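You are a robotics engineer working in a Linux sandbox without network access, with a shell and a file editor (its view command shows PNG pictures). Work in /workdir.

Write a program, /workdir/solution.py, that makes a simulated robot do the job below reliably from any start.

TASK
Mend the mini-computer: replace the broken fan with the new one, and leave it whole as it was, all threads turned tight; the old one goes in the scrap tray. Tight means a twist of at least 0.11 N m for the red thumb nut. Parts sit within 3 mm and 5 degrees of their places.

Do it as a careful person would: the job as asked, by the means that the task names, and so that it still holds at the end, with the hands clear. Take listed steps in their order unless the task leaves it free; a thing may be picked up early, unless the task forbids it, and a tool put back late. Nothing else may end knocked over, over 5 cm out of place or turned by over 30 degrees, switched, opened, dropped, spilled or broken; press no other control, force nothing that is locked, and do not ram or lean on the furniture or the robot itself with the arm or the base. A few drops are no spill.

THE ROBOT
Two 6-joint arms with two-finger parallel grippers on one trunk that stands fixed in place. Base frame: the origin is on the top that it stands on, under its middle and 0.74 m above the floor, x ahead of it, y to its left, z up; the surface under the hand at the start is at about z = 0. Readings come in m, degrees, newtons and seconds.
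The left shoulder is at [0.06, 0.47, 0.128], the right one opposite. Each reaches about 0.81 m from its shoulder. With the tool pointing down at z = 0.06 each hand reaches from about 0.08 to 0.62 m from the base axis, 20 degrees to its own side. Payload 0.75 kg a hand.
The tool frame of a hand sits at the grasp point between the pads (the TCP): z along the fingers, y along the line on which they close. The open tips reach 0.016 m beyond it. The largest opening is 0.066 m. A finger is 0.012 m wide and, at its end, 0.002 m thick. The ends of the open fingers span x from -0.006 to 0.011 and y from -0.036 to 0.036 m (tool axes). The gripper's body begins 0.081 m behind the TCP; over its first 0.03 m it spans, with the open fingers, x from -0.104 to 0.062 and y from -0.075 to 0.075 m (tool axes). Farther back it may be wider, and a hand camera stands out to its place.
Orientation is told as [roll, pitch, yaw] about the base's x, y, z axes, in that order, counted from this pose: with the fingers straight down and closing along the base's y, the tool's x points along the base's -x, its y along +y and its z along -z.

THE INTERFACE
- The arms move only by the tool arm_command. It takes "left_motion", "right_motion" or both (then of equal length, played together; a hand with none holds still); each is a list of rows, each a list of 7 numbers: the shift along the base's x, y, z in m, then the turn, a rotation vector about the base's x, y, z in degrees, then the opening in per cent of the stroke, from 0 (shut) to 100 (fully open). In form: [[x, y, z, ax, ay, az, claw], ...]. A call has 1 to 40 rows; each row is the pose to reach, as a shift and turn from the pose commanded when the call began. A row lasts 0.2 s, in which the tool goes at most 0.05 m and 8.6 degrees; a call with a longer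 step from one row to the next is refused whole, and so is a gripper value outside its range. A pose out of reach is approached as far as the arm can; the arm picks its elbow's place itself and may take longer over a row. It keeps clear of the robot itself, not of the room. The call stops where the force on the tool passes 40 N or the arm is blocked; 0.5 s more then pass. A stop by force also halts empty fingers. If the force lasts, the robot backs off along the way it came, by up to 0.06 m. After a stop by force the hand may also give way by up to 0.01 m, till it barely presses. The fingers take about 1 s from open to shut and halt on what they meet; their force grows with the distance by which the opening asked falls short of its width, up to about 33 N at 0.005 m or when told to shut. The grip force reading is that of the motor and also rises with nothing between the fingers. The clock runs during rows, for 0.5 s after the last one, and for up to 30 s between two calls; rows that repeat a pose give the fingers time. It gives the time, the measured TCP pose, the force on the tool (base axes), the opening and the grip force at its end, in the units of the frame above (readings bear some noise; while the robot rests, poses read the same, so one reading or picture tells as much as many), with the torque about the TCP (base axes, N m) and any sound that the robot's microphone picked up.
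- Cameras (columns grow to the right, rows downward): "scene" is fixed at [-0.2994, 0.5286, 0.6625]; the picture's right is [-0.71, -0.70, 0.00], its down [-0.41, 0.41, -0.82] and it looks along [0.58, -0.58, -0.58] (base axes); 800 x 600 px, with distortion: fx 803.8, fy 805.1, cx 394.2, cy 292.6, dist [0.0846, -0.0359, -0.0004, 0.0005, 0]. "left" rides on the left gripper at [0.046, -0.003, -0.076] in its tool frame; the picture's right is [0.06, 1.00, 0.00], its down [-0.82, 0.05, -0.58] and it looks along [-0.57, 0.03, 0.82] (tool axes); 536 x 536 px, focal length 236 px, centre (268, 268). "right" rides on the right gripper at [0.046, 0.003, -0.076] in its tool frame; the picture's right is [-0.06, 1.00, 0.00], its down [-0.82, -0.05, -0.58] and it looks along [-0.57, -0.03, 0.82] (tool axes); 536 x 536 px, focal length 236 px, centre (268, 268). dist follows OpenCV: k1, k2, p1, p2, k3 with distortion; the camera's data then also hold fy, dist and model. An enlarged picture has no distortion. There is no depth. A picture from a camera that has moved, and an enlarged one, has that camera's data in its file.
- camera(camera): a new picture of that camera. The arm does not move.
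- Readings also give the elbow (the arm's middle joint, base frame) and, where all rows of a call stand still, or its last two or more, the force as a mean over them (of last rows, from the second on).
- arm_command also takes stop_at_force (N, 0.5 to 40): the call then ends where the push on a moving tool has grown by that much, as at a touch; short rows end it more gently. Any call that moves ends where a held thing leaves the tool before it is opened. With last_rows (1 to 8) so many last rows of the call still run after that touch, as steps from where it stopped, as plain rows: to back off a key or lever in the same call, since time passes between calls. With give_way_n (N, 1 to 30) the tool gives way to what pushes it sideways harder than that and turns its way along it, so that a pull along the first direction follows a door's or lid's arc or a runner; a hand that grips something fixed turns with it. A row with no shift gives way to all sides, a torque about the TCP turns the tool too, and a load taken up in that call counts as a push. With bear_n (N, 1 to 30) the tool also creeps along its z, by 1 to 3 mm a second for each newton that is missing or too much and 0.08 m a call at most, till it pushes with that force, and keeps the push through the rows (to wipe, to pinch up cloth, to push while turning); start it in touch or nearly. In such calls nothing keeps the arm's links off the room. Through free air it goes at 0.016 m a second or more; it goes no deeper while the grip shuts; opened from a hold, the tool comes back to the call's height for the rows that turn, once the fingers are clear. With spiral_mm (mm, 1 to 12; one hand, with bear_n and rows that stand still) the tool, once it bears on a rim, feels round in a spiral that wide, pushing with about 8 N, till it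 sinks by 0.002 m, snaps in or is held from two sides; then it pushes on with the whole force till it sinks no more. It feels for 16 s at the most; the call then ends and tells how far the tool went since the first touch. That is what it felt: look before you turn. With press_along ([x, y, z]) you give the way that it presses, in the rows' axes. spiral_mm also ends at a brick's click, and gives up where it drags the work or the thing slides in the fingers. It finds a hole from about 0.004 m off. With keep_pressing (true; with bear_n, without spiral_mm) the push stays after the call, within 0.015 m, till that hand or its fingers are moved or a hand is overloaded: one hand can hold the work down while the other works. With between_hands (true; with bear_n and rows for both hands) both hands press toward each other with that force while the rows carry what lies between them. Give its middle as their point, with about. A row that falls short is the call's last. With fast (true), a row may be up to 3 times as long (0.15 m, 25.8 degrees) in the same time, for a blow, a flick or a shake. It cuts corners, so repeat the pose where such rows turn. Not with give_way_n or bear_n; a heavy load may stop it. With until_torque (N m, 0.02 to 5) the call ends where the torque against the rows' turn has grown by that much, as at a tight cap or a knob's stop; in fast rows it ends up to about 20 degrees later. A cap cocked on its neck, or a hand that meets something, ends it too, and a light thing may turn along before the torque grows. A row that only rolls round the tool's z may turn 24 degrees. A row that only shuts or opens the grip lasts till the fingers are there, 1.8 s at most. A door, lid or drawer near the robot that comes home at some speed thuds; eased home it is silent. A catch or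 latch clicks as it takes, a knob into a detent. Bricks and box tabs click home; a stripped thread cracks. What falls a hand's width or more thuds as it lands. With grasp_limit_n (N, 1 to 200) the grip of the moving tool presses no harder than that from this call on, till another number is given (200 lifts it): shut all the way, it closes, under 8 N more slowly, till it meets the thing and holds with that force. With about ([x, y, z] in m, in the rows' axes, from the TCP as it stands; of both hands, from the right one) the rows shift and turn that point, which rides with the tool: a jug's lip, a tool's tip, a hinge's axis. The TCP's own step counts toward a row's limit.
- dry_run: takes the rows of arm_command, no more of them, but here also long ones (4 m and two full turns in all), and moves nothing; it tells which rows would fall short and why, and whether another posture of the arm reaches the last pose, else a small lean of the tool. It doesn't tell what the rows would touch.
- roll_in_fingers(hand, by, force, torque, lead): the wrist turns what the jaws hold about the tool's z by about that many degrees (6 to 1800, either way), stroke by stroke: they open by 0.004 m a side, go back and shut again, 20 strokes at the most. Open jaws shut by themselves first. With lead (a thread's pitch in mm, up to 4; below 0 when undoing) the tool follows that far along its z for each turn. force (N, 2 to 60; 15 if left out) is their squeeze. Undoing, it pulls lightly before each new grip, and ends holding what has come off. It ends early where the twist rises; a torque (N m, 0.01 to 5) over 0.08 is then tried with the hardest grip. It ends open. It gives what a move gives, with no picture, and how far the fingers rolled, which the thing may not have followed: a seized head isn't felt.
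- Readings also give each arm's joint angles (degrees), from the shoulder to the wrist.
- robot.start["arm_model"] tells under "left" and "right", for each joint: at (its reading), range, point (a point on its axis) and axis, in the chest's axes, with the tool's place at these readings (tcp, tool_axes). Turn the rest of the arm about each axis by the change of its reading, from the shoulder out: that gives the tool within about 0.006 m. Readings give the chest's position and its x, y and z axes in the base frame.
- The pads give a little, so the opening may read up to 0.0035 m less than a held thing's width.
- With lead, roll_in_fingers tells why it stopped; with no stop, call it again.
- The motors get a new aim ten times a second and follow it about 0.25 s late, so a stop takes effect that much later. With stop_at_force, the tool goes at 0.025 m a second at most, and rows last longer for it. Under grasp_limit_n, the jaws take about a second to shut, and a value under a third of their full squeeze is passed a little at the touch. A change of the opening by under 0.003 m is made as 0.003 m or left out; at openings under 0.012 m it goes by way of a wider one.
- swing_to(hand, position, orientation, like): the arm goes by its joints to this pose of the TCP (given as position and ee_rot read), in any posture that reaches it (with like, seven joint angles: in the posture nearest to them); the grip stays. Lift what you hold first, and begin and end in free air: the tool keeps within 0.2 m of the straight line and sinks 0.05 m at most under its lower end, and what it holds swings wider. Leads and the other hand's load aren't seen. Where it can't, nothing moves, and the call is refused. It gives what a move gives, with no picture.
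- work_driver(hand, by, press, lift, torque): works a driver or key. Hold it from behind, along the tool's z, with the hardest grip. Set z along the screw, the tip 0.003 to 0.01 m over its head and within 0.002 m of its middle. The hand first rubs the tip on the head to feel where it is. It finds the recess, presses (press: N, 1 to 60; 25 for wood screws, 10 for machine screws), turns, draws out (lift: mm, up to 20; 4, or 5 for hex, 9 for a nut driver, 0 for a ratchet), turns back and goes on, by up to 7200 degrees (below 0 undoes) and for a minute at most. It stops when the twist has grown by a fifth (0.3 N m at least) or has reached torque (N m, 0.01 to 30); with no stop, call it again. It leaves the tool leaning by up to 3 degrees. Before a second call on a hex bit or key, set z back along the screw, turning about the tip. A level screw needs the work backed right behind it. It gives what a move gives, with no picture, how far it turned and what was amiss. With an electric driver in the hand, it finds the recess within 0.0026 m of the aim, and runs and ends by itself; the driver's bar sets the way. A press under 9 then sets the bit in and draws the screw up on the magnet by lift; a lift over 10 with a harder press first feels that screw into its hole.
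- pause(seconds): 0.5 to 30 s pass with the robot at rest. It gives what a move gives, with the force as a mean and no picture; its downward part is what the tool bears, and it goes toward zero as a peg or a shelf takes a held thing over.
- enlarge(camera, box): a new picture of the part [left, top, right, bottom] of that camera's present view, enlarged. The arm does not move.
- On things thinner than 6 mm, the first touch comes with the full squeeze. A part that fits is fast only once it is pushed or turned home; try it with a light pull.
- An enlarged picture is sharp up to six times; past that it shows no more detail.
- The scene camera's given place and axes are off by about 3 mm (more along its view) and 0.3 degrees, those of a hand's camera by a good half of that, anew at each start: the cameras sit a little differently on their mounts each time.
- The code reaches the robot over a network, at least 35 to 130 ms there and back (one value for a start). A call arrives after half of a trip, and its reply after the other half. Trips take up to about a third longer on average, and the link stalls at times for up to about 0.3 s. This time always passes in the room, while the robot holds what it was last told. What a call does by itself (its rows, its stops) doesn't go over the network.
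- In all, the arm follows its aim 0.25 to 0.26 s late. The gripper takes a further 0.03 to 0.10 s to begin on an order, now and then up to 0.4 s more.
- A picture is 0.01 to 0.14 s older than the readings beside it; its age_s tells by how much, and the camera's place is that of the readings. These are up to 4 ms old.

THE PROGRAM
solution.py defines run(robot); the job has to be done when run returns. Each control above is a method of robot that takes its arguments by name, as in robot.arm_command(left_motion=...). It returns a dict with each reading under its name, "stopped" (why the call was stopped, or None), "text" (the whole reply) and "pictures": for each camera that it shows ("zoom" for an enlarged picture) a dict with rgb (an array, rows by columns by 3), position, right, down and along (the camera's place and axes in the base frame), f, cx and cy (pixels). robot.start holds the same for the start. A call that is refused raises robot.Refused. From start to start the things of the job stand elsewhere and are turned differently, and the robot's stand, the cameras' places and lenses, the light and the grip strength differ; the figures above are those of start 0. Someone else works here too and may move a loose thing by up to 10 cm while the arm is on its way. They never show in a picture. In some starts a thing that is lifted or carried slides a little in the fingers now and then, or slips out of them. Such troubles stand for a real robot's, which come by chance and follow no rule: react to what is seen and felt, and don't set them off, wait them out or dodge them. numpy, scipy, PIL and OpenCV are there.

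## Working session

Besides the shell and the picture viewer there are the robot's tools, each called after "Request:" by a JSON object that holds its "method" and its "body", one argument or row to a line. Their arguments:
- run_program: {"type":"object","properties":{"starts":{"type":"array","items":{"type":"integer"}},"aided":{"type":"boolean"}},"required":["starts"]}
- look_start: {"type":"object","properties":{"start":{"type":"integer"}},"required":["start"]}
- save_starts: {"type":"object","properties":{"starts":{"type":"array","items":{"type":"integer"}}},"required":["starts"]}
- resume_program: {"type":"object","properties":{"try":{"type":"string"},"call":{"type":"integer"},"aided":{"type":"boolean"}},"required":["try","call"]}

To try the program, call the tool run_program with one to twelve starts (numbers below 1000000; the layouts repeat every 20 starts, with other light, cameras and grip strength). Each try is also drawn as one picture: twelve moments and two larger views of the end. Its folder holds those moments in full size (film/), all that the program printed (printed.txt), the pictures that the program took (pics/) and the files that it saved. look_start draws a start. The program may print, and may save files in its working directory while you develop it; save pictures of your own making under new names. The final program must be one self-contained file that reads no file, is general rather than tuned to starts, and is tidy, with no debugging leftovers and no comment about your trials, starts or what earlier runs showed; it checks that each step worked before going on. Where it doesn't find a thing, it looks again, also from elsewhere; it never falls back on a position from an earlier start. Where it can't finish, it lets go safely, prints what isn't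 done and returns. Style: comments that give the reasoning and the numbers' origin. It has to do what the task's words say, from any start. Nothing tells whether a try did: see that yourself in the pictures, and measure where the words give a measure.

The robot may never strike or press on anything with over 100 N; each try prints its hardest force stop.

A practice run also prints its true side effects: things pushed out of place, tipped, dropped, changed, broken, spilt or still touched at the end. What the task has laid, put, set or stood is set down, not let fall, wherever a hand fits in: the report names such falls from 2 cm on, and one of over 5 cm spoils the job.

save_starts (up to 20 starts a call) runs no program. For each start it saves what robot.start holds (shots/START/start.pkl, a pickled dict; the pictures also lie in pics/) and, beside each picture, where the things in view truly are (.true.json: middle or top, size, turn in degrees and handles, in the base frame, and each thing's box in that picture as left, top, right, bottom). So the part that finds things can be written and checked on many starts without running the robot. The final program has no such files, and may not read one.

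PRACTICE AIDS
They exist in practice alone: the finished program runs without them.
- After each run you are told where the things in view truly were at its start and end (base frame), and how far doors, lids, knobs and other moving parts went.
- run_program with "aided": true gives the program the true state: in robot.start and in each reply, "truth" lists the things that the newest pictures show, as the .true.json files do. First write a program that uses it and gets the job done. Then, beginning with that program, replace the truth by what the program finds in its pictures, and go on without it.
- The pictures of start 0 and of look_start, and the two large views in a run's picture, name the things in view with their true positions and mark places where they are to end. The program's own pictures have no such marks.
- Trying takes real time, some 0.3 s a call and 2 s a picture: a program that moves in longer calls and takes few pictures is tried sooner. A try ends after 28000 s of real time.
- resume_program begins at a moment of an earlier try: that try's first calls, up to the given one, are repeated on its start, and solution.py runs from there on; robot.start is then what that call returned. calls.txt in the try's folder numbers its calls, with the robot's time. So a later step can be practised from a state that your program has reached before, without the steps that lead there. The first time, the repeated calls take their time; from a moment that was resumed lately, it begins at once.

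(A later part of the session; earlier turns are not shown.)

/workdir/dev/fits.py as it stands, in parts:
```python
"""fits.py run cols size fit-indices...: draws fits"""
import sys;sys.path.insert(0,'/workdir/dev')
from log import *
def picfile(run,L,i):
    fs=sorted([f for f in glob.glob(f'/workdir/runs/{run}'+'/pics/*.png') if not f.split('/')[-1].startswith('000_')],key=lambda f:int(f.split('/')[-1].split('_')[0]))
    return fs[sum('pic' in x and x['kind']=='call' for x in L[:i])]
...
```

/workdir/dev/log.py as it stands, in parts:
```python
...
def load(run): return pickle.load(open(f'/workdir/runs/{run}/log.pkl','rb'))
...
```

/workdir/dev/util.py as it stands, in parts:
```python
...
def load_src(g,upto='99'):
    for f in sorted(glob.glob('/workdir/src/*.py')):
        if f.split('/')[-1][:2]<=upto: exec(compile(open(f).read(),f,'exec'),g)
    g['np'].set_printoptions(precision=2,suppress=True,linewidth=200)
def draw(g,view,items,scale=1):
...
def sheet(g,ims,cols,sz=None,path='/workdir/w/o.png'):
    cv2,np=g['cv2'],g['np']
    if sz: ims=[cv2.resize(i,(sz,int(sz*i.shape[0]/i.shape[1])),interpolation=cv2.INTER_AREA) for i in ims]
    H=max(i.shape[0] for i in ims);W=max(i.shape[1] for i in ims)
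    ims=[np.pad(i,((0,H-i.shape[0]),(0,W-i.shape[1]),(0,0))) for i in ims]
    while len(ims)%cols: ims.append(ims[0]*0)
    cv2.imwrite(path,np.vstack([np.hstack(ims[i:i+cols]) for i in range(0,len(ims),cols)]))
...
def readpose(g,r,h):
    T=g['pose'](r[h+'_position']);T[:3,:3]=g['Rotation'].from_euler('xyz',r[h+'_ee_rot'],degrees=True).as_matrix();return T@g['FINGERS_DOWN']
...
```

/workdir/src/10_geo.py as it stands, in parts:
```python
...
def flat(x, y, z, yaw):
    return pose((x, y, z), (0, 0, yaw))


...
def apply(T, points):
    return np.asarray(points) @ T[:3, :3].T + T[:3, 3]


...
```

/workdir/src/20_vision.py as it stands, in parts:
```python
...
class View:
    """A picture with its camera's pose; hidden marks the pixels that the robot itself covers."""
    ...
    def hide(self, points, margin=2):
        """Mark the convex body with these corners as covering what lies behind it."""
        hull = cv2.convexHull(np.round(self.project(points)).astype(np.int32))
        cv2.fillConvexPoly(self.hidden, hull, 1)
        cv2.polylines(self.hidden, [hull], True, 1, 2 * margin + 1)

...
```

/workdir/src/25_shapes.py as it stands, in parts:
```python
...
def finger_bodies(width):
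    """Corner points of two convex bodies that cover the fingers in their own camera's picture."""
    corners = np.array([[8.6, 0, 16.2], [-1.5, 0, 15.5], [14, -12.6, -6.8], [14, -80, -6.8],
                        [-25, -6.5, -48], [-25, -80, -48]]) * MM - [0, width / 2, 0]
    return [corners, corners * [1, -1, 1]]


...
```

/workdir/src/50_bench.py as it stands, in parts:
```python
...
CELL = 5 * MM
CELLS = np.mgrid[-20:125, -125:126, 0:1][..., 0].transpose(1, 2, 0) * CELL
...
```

View /workdir/runs/027_start207/film.png

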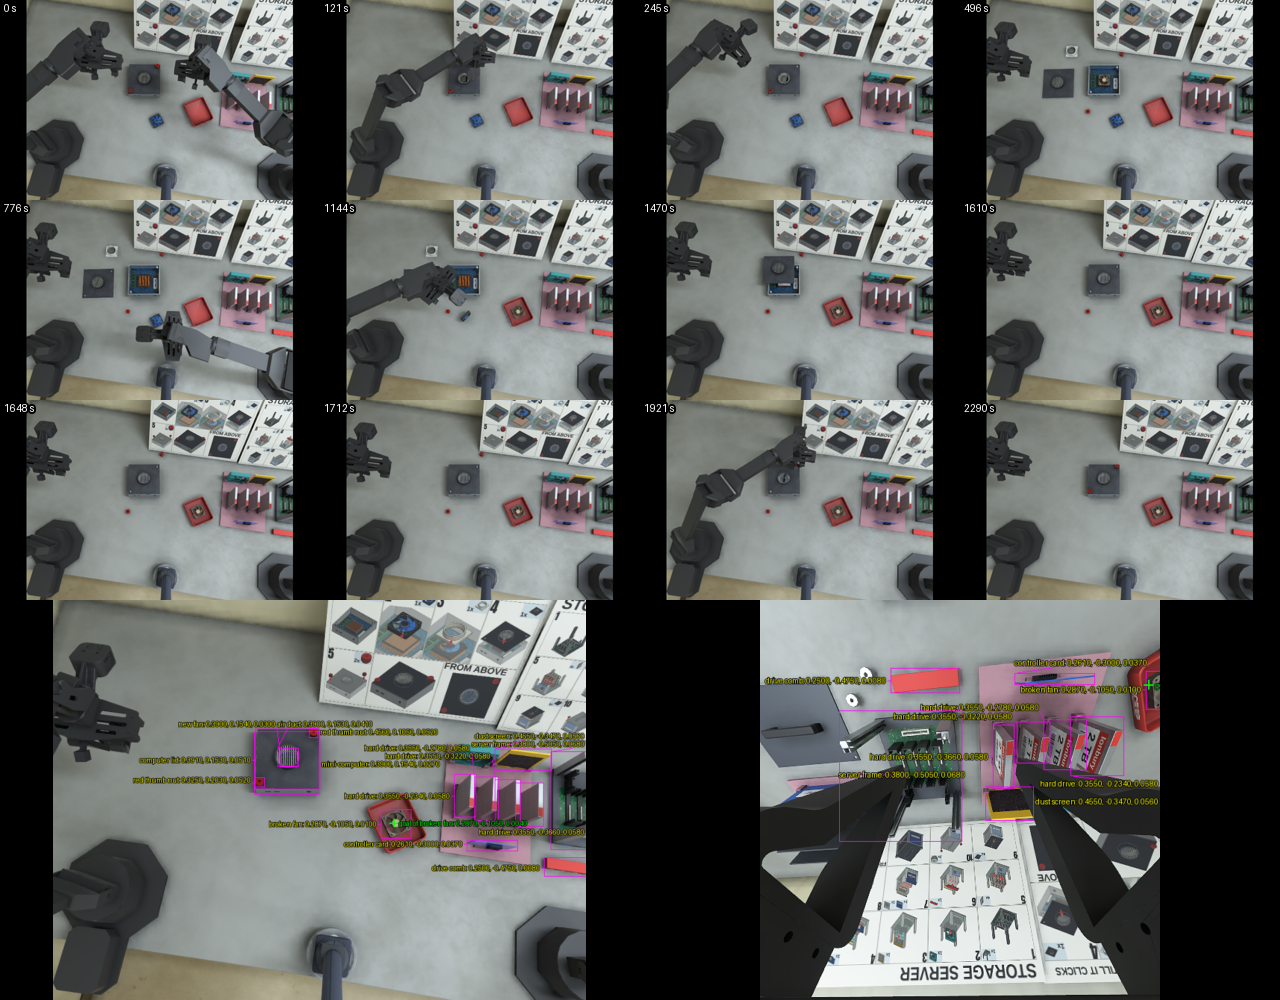

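```bash
cd /workdir; python3 dev/log.py 027_start211 590 660 | cut -c1-170 | grep -v "inspect" | head -70; python3 dev/log.py 027_start207 155 159 -f| cut -c1-170; cat w/map.py
```

```text
590 t846 _run/fit/drive3 l 1 (359.7 40.4 45.1 y-124.2 t3.8) F [-1, -1, 14] Tz 0.03 w48.8   
591 t847 _run/fit/drive3 l 1 (359.7 40.4 45.0 y-124.2 t3.8) F [-2, 2, 17] Tz 0.08 w48.8   
592 t848 _run/fit/drive3 l 1 (359.6 41.0 43.9 y-124.2 t3.8) F [-3, 3, 20] Tz -0.03 w48.8  snap 
593 t848 fit/let_go/relax/drive3 l 1 (359.4 41.3 44.0 y-124.2 t3.9) F [-3, 5, -7] Tz 0.05 w48.8   
594 t850 _run/fit/let_go/set_fingers l 1 (358.8 40.8 44.3 y-124.2 t3.7) F [-3, 4, -1] Tz 0.00 w64.8   
595 t851 _run/fit/let_go/drive3 l 3 (358.7 41.4 73.3 y-124.3 t3.7) F [0, -1, -2] Tz -0.02 w64.8   
   596 fit#1053 _run/fit/look CASE (361.4 43.4 -0.1 y56.0 t0.3) d [0.1, 0.2, -0.1, -0.3, 0.0, 0.6] m0.83 s0.65
   596 fit#1054 _run/fit/check_seat NEW_FAN (361.3 43.7 23.8 y56.0 t0.3) d [-0.1, -0.1, -0.2, 0.2, -0.2, 0.0] m0.91 s1.00
   596 NOTE _run/fit/fetch/make_ready choose air duct sq1 -> 0.41 left (0.0 s)
597 t852 _run/fit/fetch/set_fingers l 1 (358.9 41.4 74.1 y-124.3 t3.8) F [1, -1, -3] Tz 0.01 w64.8   
598 t856 fetch/overlook/travel/drive3 l 13 (370.5 38.4 145.9 y-34.2 t4.0) F [-4, 7, -4] Tz 0.02 w64.8   
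   599 fit#1060 fit/fetch/overlook/look CASE (361.9 44.0 -0.1 y57.0 t0.1) d [0.5, 0.3, -0.1, 0.0, -0.1, 1.0] m0.93 s0.85
   600 fit#1062 _run/fit/fetch/check_seat NEW_FAN (361.8 44.0 24.1 y57.0 t0.8) d [0.2, -0.0, 0.1, 0.1, -0.8, -0.0] m0.97 s1.00
601 t857 take/grip/approach/set_fingers l 1 (370.5 38.4 146.3 y-34.1 t4.0) F [-5, 7, -3] Tz -0.03 w64.8   
602 t860 grip/approach/travel/drive3 l 13 (498.8 382.8 80.4 y-33.8 t3.7) F [8, -2, -1] Tz 0.03 w64.8   
   603 fit#1067 grip/approach/look/level CASE (361.6 44.0 0.0 y57.0 t0.0) d [0.0, 0.0, 0.0, 0.0, 0.0, 0.0] m0.00 s0.00
   603 fit#1068 grip/approach/look/level TRAY (383.9 -158.2 0.0 y-26.0 t0.0) d [0.0, 0.0, 0.0, 0.0, 0.0, 0.0] m0.00 s0.00
   603 fit#1069 take/grip/approach/look DUCT (492.9 386.0 0.0 y56.4 t0.0) d [0.0, 0.9, 0.0, 0.0, 0.0, 0.4] m0.94 s1.00
604 t862 take/grip/approach/drive3 l 2 (493.8 384.6 43.3 y-33.6 t3.7) F [1, 0, 3] Tz 0.02 w64.8   
   605 fit#1073 grip/approach/look/level CASE (361.6 44.0 0.0 y57.0 t0.0) d [0.0, 0.0, 0.0, 0.0, 0.0, 0.0] m0.00 s0.00
   605 fit#1074 grip/approach/look/level TRAY (383.9 -158.2 0.0 y-26.0 t0.0) d [0.0, 0.0, 0.0, 0.0, 0.0, 0.0] m0.00 s0.00
   605 fit#1075 take/grip/approach/look DUCT (492.9 386.0 0.0 y56.4 t0.0) d [0.0, 0.0, 0.0, 0.0, 0.0, 0.0] m0.00 s1.00
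   605 fit#1076 take/grip/approach/look DUCT (561.8 341.0 0.8 y55.6 t0.2) d [68.8, -45.0, 0.8, 0.1, 0.1, -0.8] m0.82 s1.00
606 t865 grip/approach/travel/drive3 l 1 (492.7 384.7 47.7 y-33.8 t3.7) F [0, 0, -4] Tz 0.01 w64.8   
607 t866 grip/approach/travel/drive3 l 4 (563.6 339.3 72.5 y-34.4 t3.5) F [-8, 2, -1] Tz -0.01 w64.8   
   608 fit#1082 grip/approach/look/level CASE (361.6 44.0 0.0 y57.0 t0.0) d [0.0, 0.0, 0.0, 0.0, 0.0, 0.0] m0.00 s0.00
   608 fit#1083 grip/approach/look/level TRAY (383.9 -158.2 0.0 y-26.0 t0.0) d [0.0, 0.0, 0.0, 0.0, 0.0, 0.0] m0.00 s0.00
   608 fit#1084 take/grip/approach/look DUCT (566.1 341.5 -1.5 y56.7 t0.0) d [4.3, 0.5, -1.5, 0.0, 0.0, 1.1] m0.88 s1.00
609 t868 take/grip/approach/drive3 l 1 (568.1 338.0 43.3 y-33.2 t3.5) F [2, 0, 2] Tz 0.00 w64.8   
   610 fit#1088 grip/approach/look/level CASE (361.6 44.0 0.0 y57.0 t0.0) d [0.0, 0.0, 0.0, 0.0, 0.0, 0.0] m0.00 s0.00
   610 fit#1089 grip/approach/look/level TRAY (383.9 -158.2 0.0 y-26.0 t0.0) d [0.0, 0.0, 0.0, 0.0, 0.0, 0.0] m0.00 s0.00
   610 fit#1090 take/grip/approach/look DUCT (566.6 340.7 0.9 y56.6 t0.1) d [0.6, -0.8, 0.9, 0.1, 0.1, -0.1] m0.80 s1.00
611 t870 take/grip/settle/drive3 l 1 (568.9 337.8 38.2 y-33.6 t3.5) F [1, 0, 2] Tz 0.02 w64.8   
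612 t871 take/grip/settle/drive3 l 2 (567.3 340.2 25.3 y-33.3 t3.5) F [2, -1, 2] Tz 0.02 w64.8   
613 t872 take/grip/settle/drive3 l 1 (567.9 338.6 26.3 y-33.5 t3.5) F [0, 0, -3] Tz -0.02 w64.8   
614 t873 take/grip/settle/drive3 l 1 (566.6 339.0 21.3 y-33.1 t3.6) F [4, 0, 2] Tz 0.02 w64.8   
615 t874 take/grip/settle/drive3 l 1 (569.5 339.3 29.5 y-33.6 t3.4) F [0, 1, -3] Tz 0.00 w64.8   
616 t874 take/grip/settle/drive3 l 1 (569.3 338.8 25.0 y-33.5 t3.8) F [1, 0, 2] Tz 0.05 w64.8   
617 t875 take/grip/relax/drive3 l 1 (568.0 338.4 24.0 y-33.6 t3.9) F [4, -3, -1] Tz 0.04 w64.8   
618 t877 take/grip/shut_on/set_fingers l 1 (568.7 339.3 24.1 y-33.7 t3.8) F [5, -1, 0] Tz -0.01 w45.8   
619 t878 take/lift2/lift/drive3 l 3 (568.2 340.0 34.8 y-33.7 t4.0) F [2, -1, -3] Tz 0.06 w45.8   
620 t879 take/lift2/lift/drive3 l 1 (567.2 340.9 46.5 y-33.8 t3.9) F [0, 0, -5] Tz -0.02 w45.8   
622 t881 fit/enter/travel/drive3 l 2 (567.1 341.0 92.3 y-33.7 t3.8) F [1, 0, -3] Tz 0.02 w45.8   
623 t884 fit/enter/travel/drive3 l 13 (365.4 42.7 92.7 y-33.0 t4.5) F [5, -8, 0] Tz 0.01 w45.8   
   624 fit#1118 _run/fit/enter/look CASE (361.6 43.7 0.2 y56.2 t0.1) d [-0.0, -0.3, 0.2, -0.1, -0.0, -0.8] m0.91 s0.52
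625 t886 enter/aim/settle/drive3 l 3 (365.3 47.6 63.6 y-33.4 t4.5) F [4, -5, 0] Tz 0.06 w45.8   
626 t887 enter/aim/settle/drive3 l 1 (365.5 48.2 67.2 y-33.5 t4.5) F [0, 3, -3] Tz 0.08 w45.8   
627 t888 enter/aim/settle/drive3 l 1 (366.2 45.8 67.9 y-33.6 t4.6) F [-3, 5, 0] Tz 0.02 w45.8   
628 t888 enter/aim/settle/drive3 l 1 (365.1 45.4 69.2 y-33.7 t4.5) F [-2, 5, -2] Tz 0.08 w45.8   
629 t889 enter/aim/settle/drive3 l 1 (365.8 44.2 66.6 y-33.7 t4.9) F [2, -3, 1] Tz 0.06 w45.8   
630 t890 enter/aim/settle/drive3 l 1 (363.0 43.7 69.5 y-33.9 t4.7) F [-3, 7, -1] Tz 0.08 w45.8   
631 t891 enter/aim/settle/drive3 l 1 (364.0 41.2 68.7 y-34.2 t4.8) F [0, 0, 3] Tz 0.04 w45.8   
632 t892 enter/aim/settle/drive3 l 1 (363.2 42.0 65.6 y-33.8 t4.5) F [-2, 4, 0] Tz 0.03 w45.8   
   633 fit#1137 fit/enter/aim/look CASE (360.5 44.0 -0.3 y55.9 t0.3) d [-1.1, 0.1, -0.3, 0.2, 0.2, -0.3] m0.70 s0.52
634 t894 _run/fit/enter/drive3 l 1 (361.9 42.7 64.4 y-34.2 t4.6) F [5, -7, -2] Tz 0.08 w45.8   
635 t895 fit/enter/settle/drive3 l 1 (361.7 42.2 61.7 y-34.6 t4.6) F [2, -1, 3] Tz 0.05 w45.8   
636 t896 fit/enter/settle/drive3 l 1 (362.2 43.7 67.2 y-34.2 t4.7) F [2, -2, -3] Tz -0.01 w45.8   
637 t896 fit/enter/settle/drive3 l 1 (362.8 41.6 61.2 y-34.2 t4.6) F [-5, 8, 0] Tz 0.04 w45.8   
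638 t897 fit/enter/settle/drive3 l 1 (363.6 40.2 67.2 y-34.5 t4.6) F [3, -3, -2] Tz 0.01 w45.8   
639 t898 fit/enter/settle/drive3 l 1 (362.7 41.4 59.3 y-34.3 t4.7) F [6, -8, 0] Tz 0.10 w45.8   
640 t899 fit/enter/settle/drive3 l 1 (362.6 42.4 63.8 y-34.4 t4.5) F [2, -3, -3] Tz 0.09 w45.8   
641 t900 fit/enter/settle/drive3 l 1 (364.1 41.7 61.0 y-34.2 t4.7) F [2, 0, 2] Tz 0.07 w45.8   
642 t901 fit/enter/settle/drive3 l 1 (363.4 40.6 65.6 y-34.4 t4.5) F [-1, 1, -4] Tz 0.04 w45.8   
643 t902 fit/enter/settle/drive3 l 1 (363.0 42.1 59.5 y-34.3 t4.7) F [6, -8, 0] Tz 0.07 w45.8   
644 t902 fit/enter/settle/drive3 l 1 (362.3 42.7 63.9 y-34.2 t4.6) F [0, 0, -4] Tz 0.02 w45.8   
645 t903 fit/enter/settle/drive3 l 1 (361.8 42.0 60.7 y-34.5 t4.5) F [3, -2, 2] Tz 0.06 w45.8   
646 t904 fit/enter/lower/drive3 l 1 (361.9 43.1 57.7 y-34.4 t4.5) F [2, -1, 2] Tz 0.08 w45.8   
647 t905 fit/enter/lower/drive3 l 1 (362.5 42.7 56.6 y-34.2 t4.7) F [-4, 8, 0] Tz 0.12 w45.8   
648 t906 fit/enter/lower/drive3 l 1 (362.9 42.3 54.4 y-34.5 t4.9) F [3, -2, 10] Tz 0.08 w45.8   
   649 fit#1170 nter/height_over_seat/look CASE (360.8 43.5 -0.2 y55.7 t0.1) d [0.2, -0.2, -0.2, 0.1, -0.1, -0.2] m0.69 s0.43
import sys,time;sys.path.insert(0,'dev')
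from util import *
load_src(globals(),'30');G=globals()
CELL=5*MM
CELLS=np.mgrid[0:125,-125:126,0:1].reshape(3,125,251).transpose(1,2,0)*CELL
def bare_table(view):
    light=np.log(cv2.GaussianBlur(view.smooth,(0,0),1.0))
    steep=np.hypot(*(cv2.Sobel(light.mean(-1),-1,*d)/8 for d in((1,0),(0,1))))
    k,seen=view.index(view.project(CELLS))
    even=(steep<0.012)&(view.hidden==0)
    _,labels=cv2.connectedComponents(cv2.erode(even.astype(np.uint8),np.ones((3,3))),connectivity=4)
    label=labels.ravel()[k]*seen
    count=np.bincount(label.ravel());count[0]=0
    return label==count.argmax(),labels==count.argmax()
ims=[]
for s in(5,19):
    st,rd,pics=pickle.load(open(f'runs/014_start{s}/home.pkl','rb'));M=np.zeros(CELLS.shape,np.uint8)
    for i,c in enumerate(('scene','left','right')):
        v=View(pics[c]['pictures'][c])
        if c!='scene':
            for b in finger_bodies(.066): v.hide(apply(readpose(G,rd,c),b))
        m,l=bare_table(v);M[...,i]=m*255;im=draw(G,v,[]);im[l]=im[l]*.7+[0,70,0];ims.append(im)
    ims.append(cv2.resize(M[::-1,::-1],None,fx=3,fy=3,interpolation=0))
sheet(G,ims,4,480)
```

```bash
cd /workdir; cat > w/maps.py <<'E'
import sys;sys.path.insert(0,'/workdir/dev')
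from fits import *
load_src(G,'55');globals().update(G)
ims=[];K=2
def px(p): return (int((125-p[1]/CELL)*K),int((124-p[0]/CELL+15)*K))
for run in sys.argv[1:]:
    run,k=(run.split(':')+['0'])[:2];L=load(run);M=[e for e in L if e['kind']=='map'];m=M[min(int(k),len(M)-1)];sh=CELLS.shape[:2]
    b,s=(np.unpackbits(m[x])[:sh[0]*sh[1]].reshape(sh)>0 for x in('bare','strange'))
    im=np.zeros(sh+(3,),np.uint8)+np.uint8(90);im[b]=(230,230,230);im[s]=(60,60,160)
    im=cv2.resize(np.pad(im[::-1,::-1],((15,0),(0,0),(0,0))),None,fx=K,fy=K,interpolation=0);seen={}
    for e in L[:400]:
        for t in (e.get('truth') or []) if e['kind']=='call' else []:
            if 'centre' in t: seen.setdefault((t['name'],tuple(np.round(np.array(t['centre'])*20)) if 'drive' in t['name'] else 0),t)
    for t in seen.values():
        c=apply(flat(*t['centre'],t['yaw']),np.array([[1,1,0],[1,-1,0],[-1,-1,0],[-1,1,0]])*t['size']/2);h=t['centre'][2]+t['size'][2]/2
        cv2.polylines(im,[np.array([px(p) for p in c])],True,(0,255,255) if h>.2 else (0,255,0) if h>.065 else (255,120,0),1)
    cv2.putText(im,run[-6:],(4,14),0,.45,(0,255,255));ims.append(im)
sheet(G,ims,3)
E
python3 w/maps.py 027_start2{00,01,02,03,04,05,06,07,08,09,10,11} 025_start1{12,14,15}
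```

```text
(no output)
```

View /workdir/w/o.png

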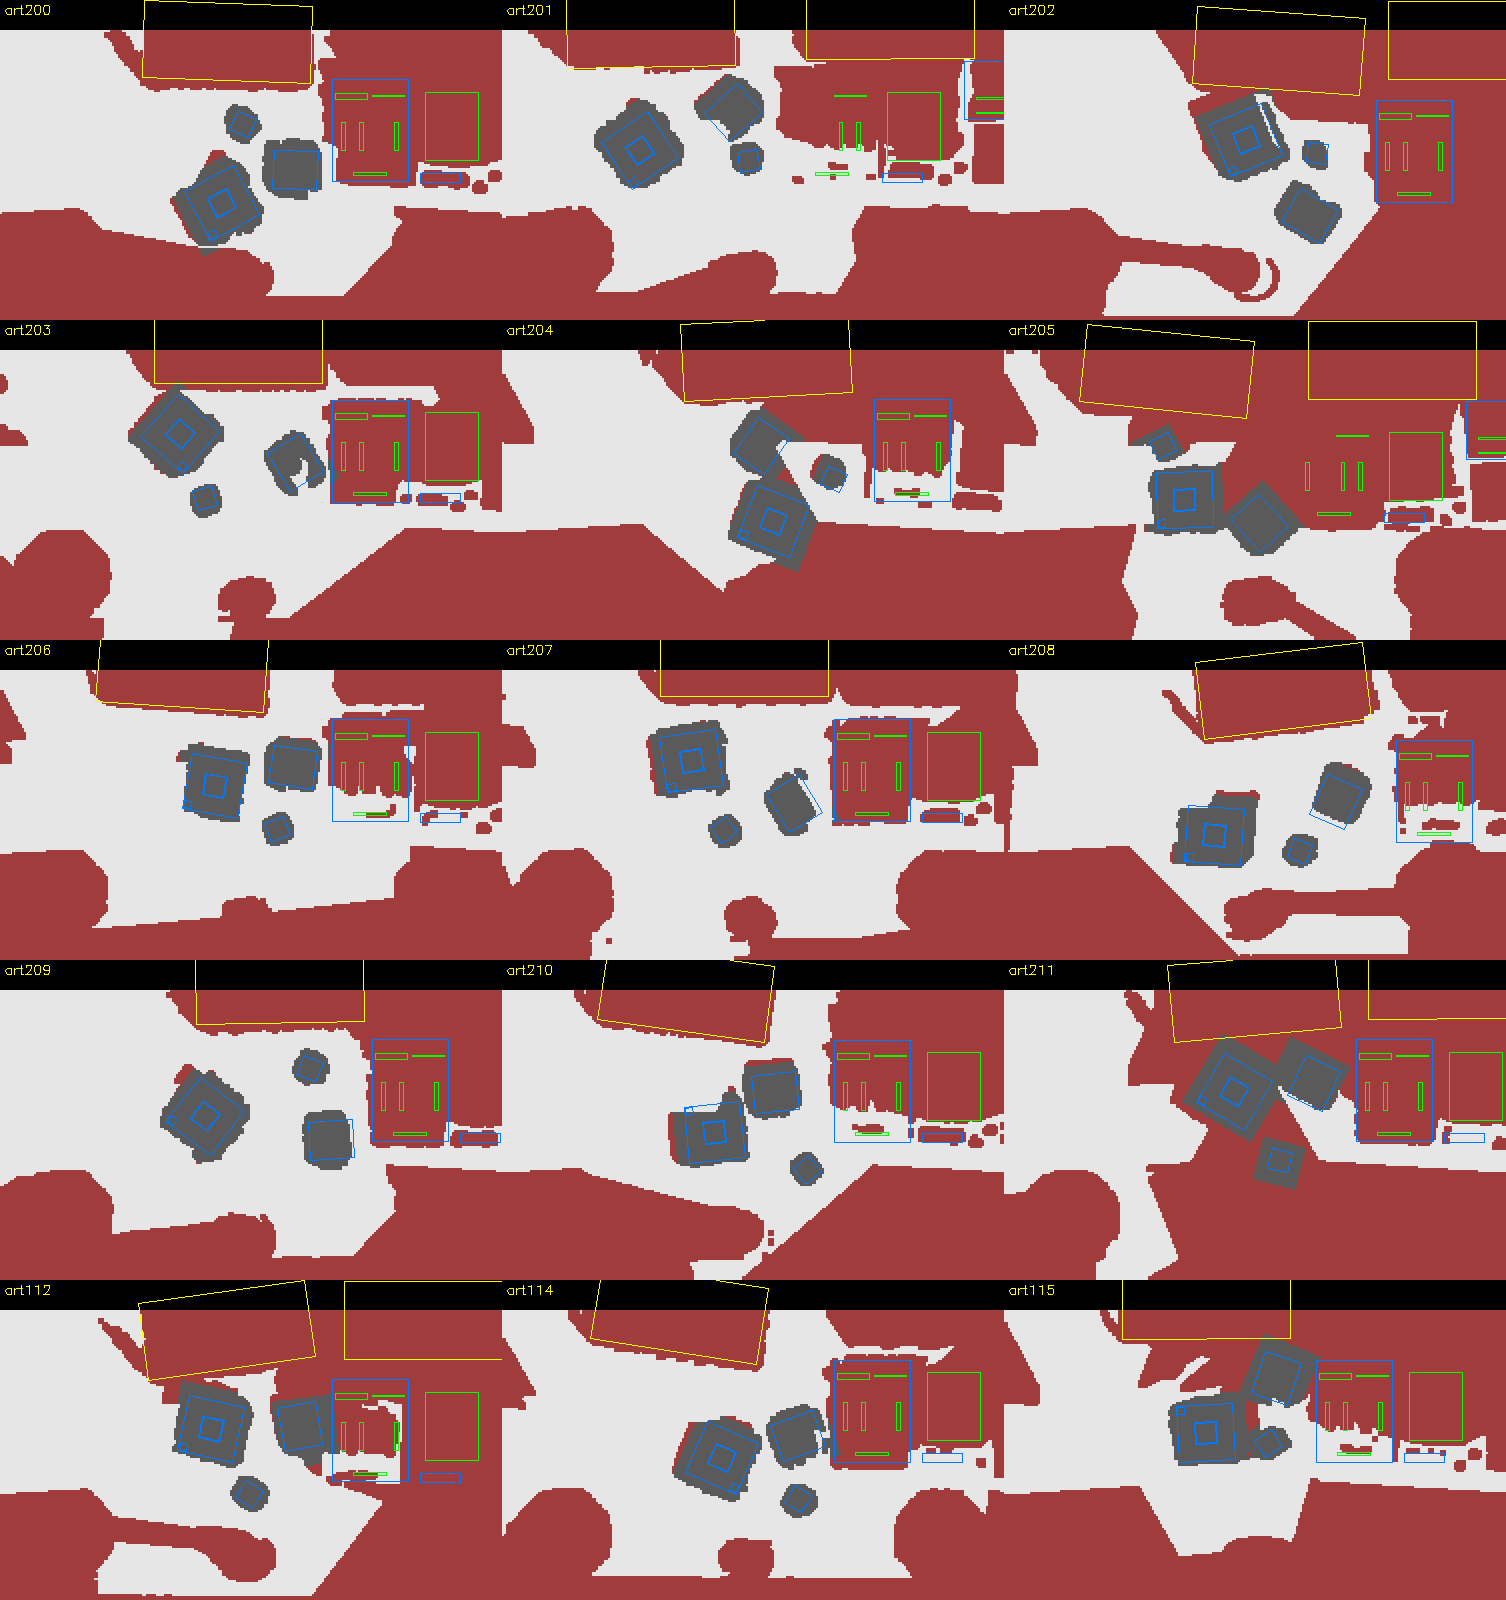

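```bash
cd /workdir; cat > w/bare.py <<'E'
import sys;sys.path.insert(0,'/workdir/dev')
from fits import *
load_src(G,'55');globals().update(G)
def survey_views(run,k=0):
    L=load(run);mount=[e for e in L if e['kind']=='init'][0]['mount'];ii=[i for i,e in enumerate(L) if e['kind']=='call' and e['control']=='camera' and e['args']['camera']=='scene' and e['where'].endswith('survey')]
    if k>=len(ii): return None
    i=ii[k];V=[]
    for j in [j for j in range(i,i+8) if L[j]['kind']=='call'][:3]:
        e=L[j];c=e['args']['camera'];p=dict(e['pic'],rgb=cv2.imread(picfile(run,L,j))[:,:,::-1].copy())
        if c=='scene': V.append(View(p));continue
        T=readpose(G,e['r'],c);v=View(p,T@mount[c])
        for b in finger_bodies(e['r'][c+'_grip_width']): v.hide(apply(T,b))
        V.append(v)
    return V,L
if __name__=='__main__':
    ims=[]
    for run in sys.argv[1:]:
        for v in survey_views(run)[0]:
            light=np.log(cv2.GaussianBlur(v.smooth,(0,0),1.2)).mean(-1);steep=np.hypot(*(cv2.Sobel(light,-1,*d)/8 for d in((1,0),(0,1))))
            even=cv2.erode(((steep<0.016)&(v.hidden==0)).astype(np.uint8),np.ones((3,3)));lab=cv2.connectedComponents(even,connectivity=4)[1]
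            col=np.random.default_rng(0).uniform(0,70,(lab.max()+1,3));col[0]=0;im=draw(G,v,[]);ims.append(cv2.resize((im*.72+col[lab]).astype(np.uint8),(500,400)))
    sheet(G,ims,3)
E
python3 w/bare.py 027_start211 027_start204 027_start205 025_start112
```

```text
(no output)
```

View /workdir/w/o.png

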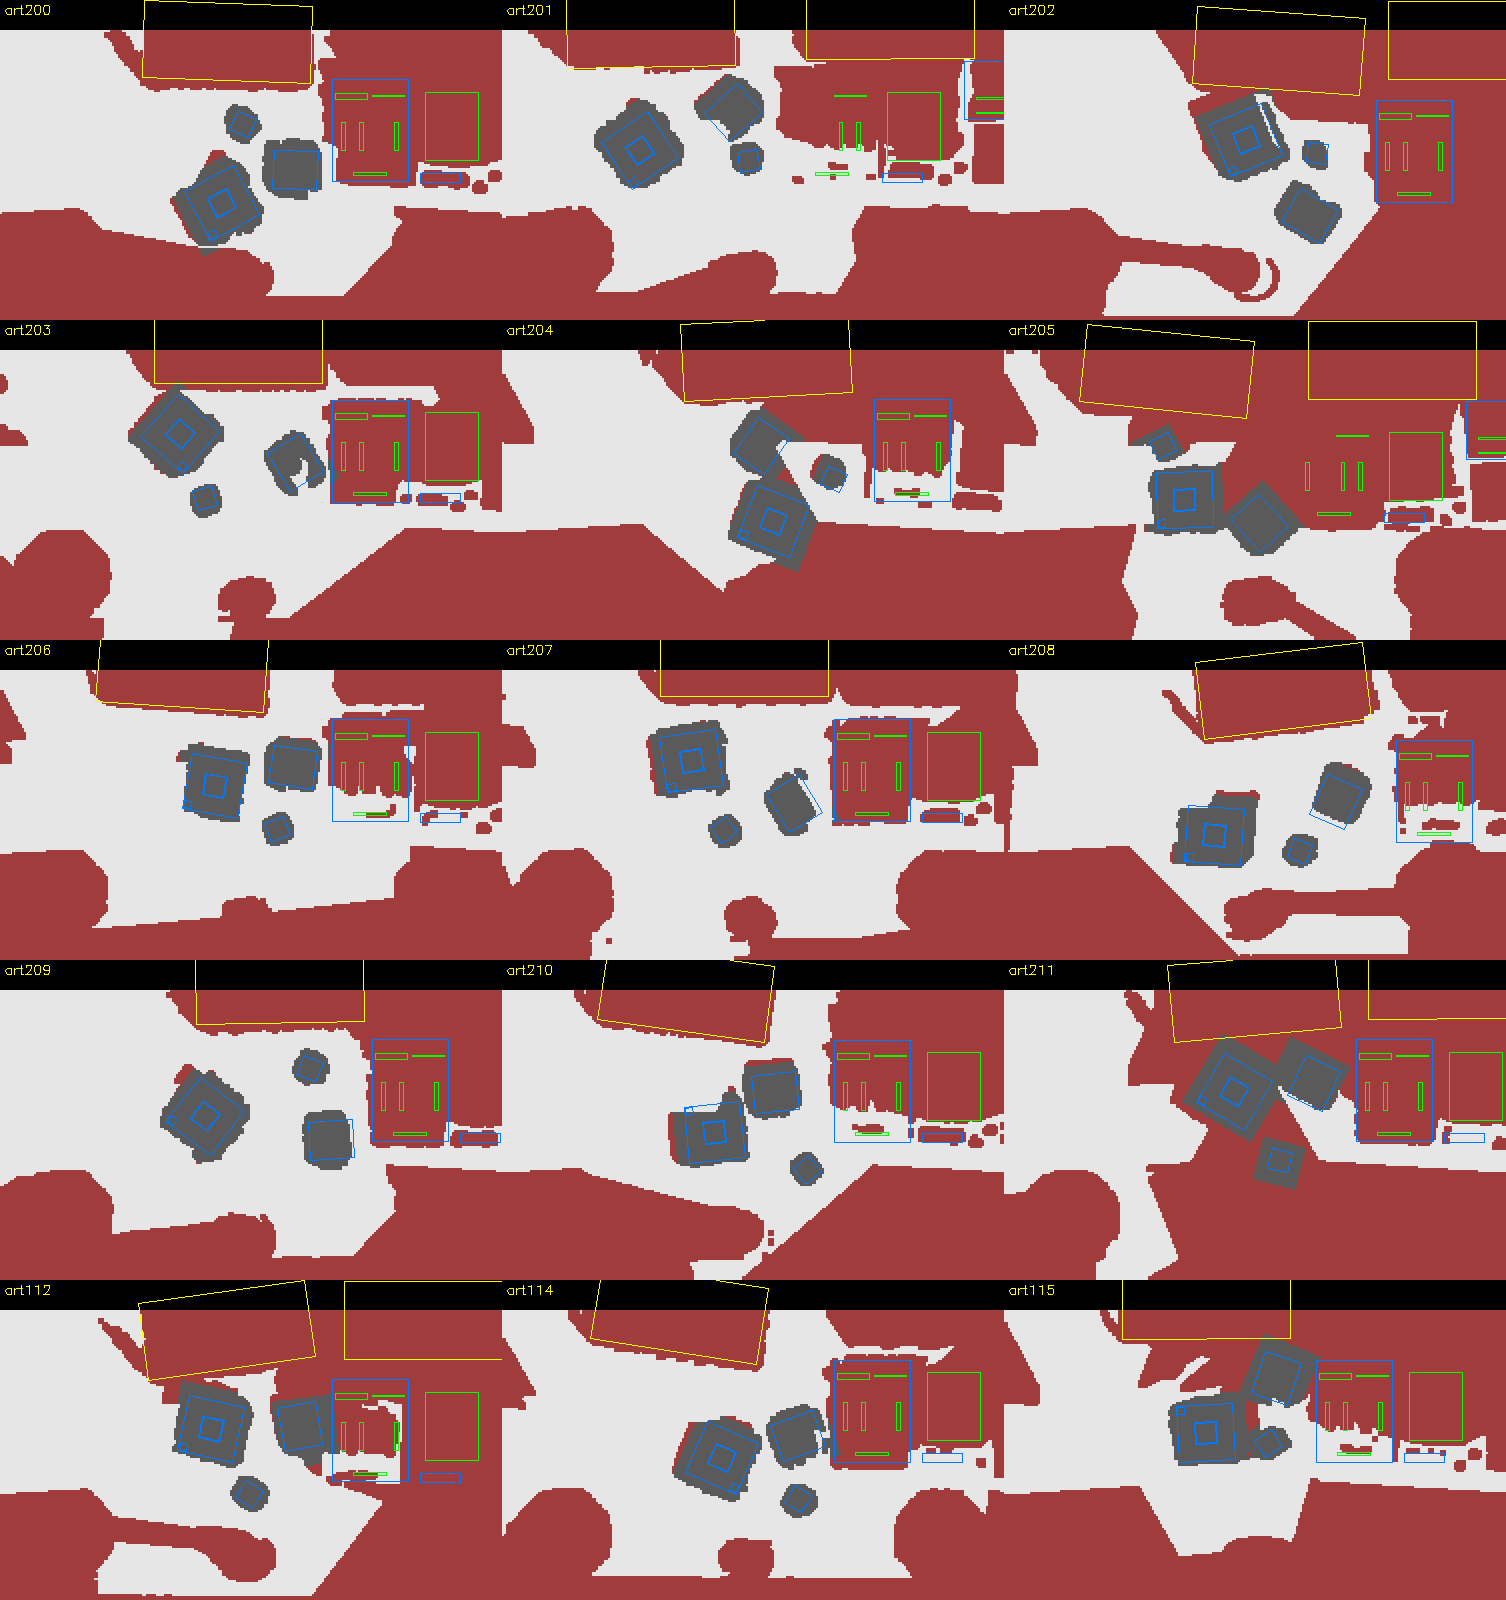

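```bash
cd /workdir; sed -i "s/load_src(G,'55');globals().update(G)/load_src(G,'55');globals().update({k:v for k,v in G.items() if k[:2]!='__'})/" w/bare.py; python3 w/bare.py 027_start211 027_start204 027_start205; ls -la w/o.png
```

```text
-rw-r--r-- 1 agent agent 173894 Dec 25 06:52 w/o.png
Traceback (most recent call last):
  File "/workdir/w/bare.py", line 18, in <module>
    for v in survey_views(run)[0]:
             ~~~~~~~~~~~~^^^^^
  File "/workdir/w/bare.py", line 11, in survey_views
    T=readpose(G,e['r'],c);v=View(p,T@mount[c])
  File "/workdir/dev/util.py", line 39, in readpose
    T=g['pose'](r[h+'_position']);T[:3,:3]=g['Rotation'].from_euler('xyz',r[h+'_ee_rot'],degrees=True).as_matrix();return T@g['FINGERS_DOWN']
                ~^^^^^^^^^^^^^^^
KeyError: 'left_position'
```

View /workdir/w/o.png

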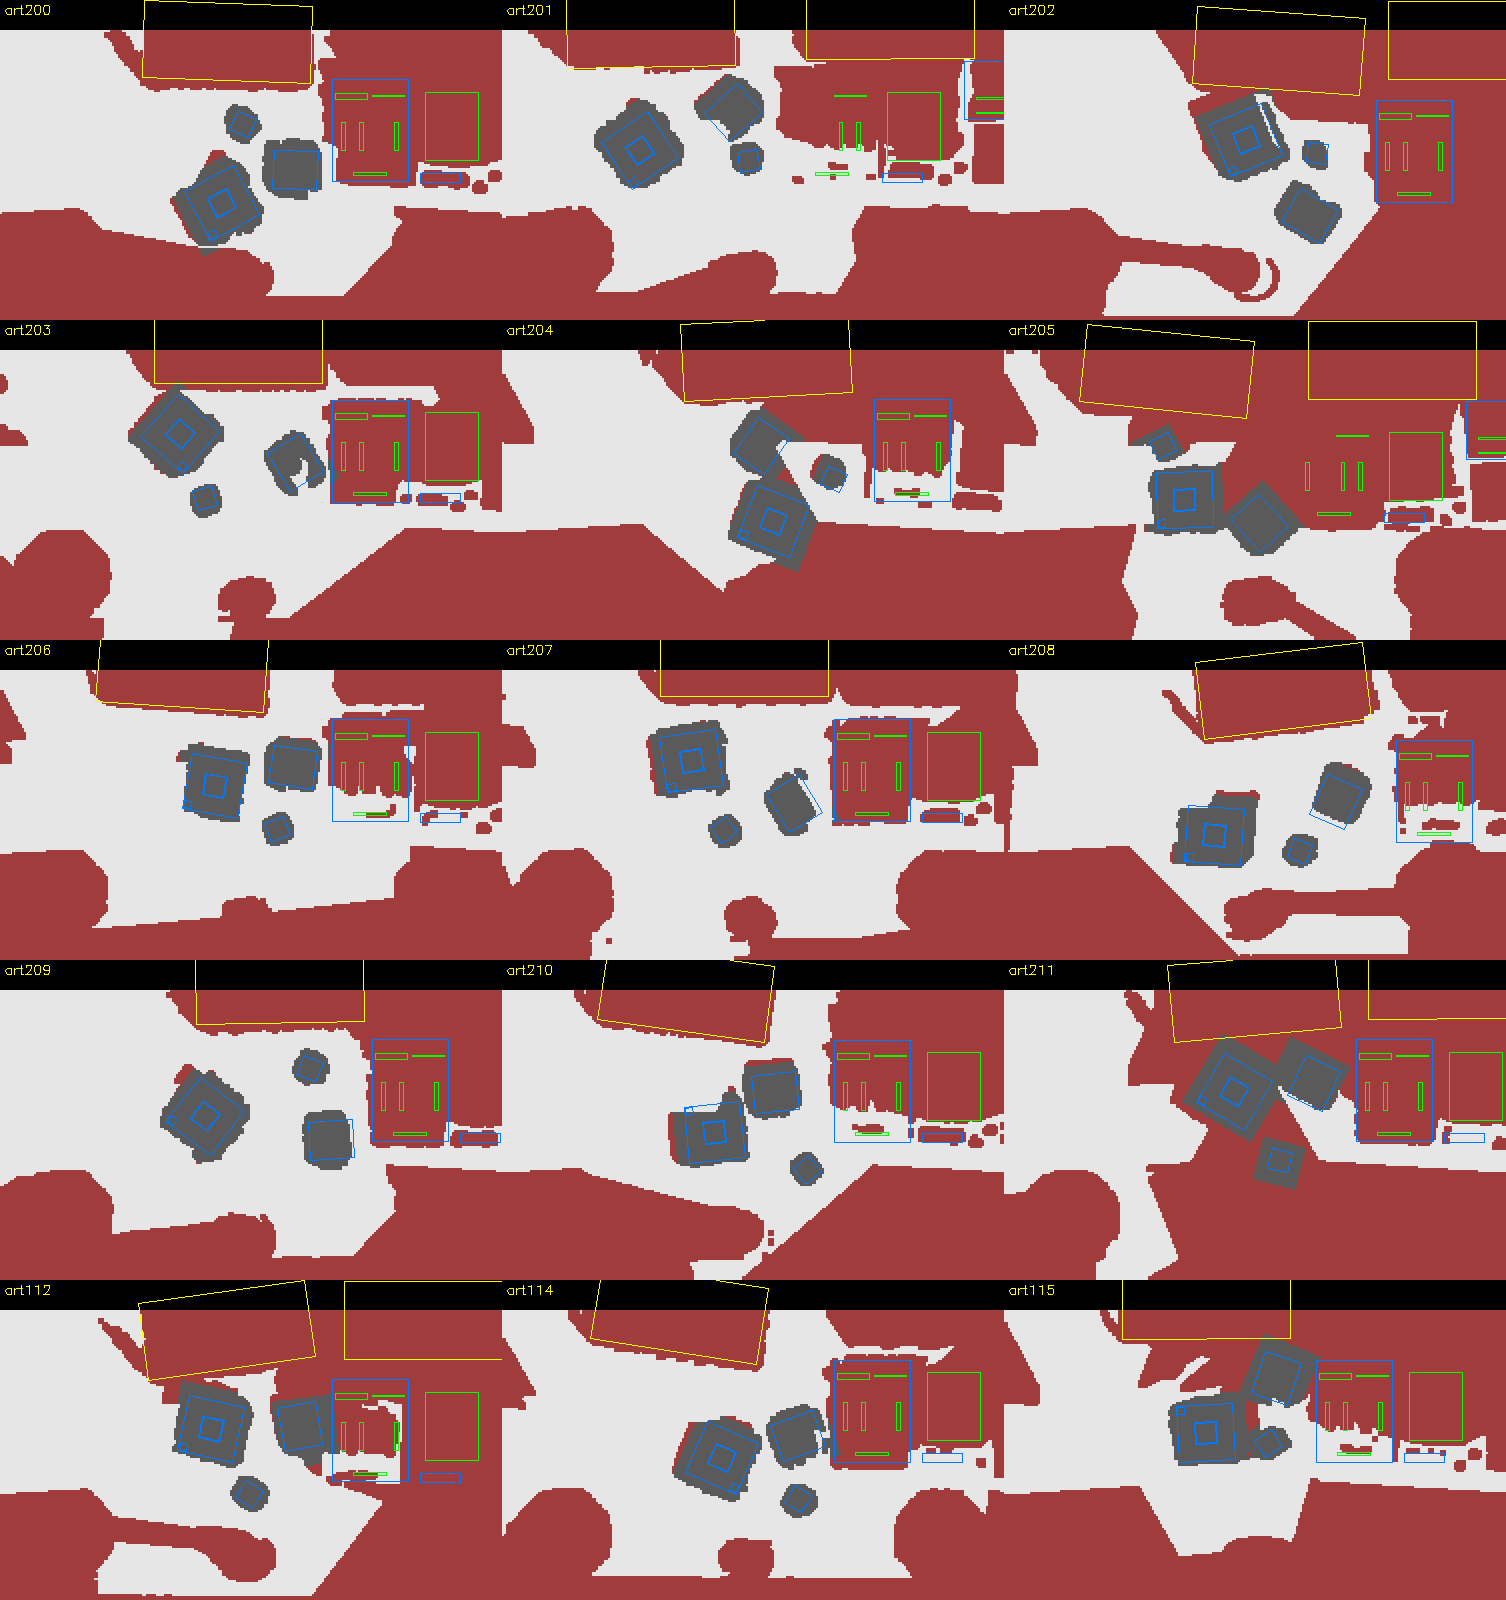

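```bash
cd /workdir; sed -i "s/T=readpose(G,e\['r'\],c);/rd=[x['r'] for x in L[:j] if x['kind']=='call' and 'left_position' in x['r']][-1];T=readpose(G,rd,c);/; s/e\['r'\]\[c+'_grip_width'\]/rd[c+'_grip_width']/" w/bare.py; python3 w/bare.py 027_start211 027_start204 027_start205 && echo ok
```

```text
ok
```

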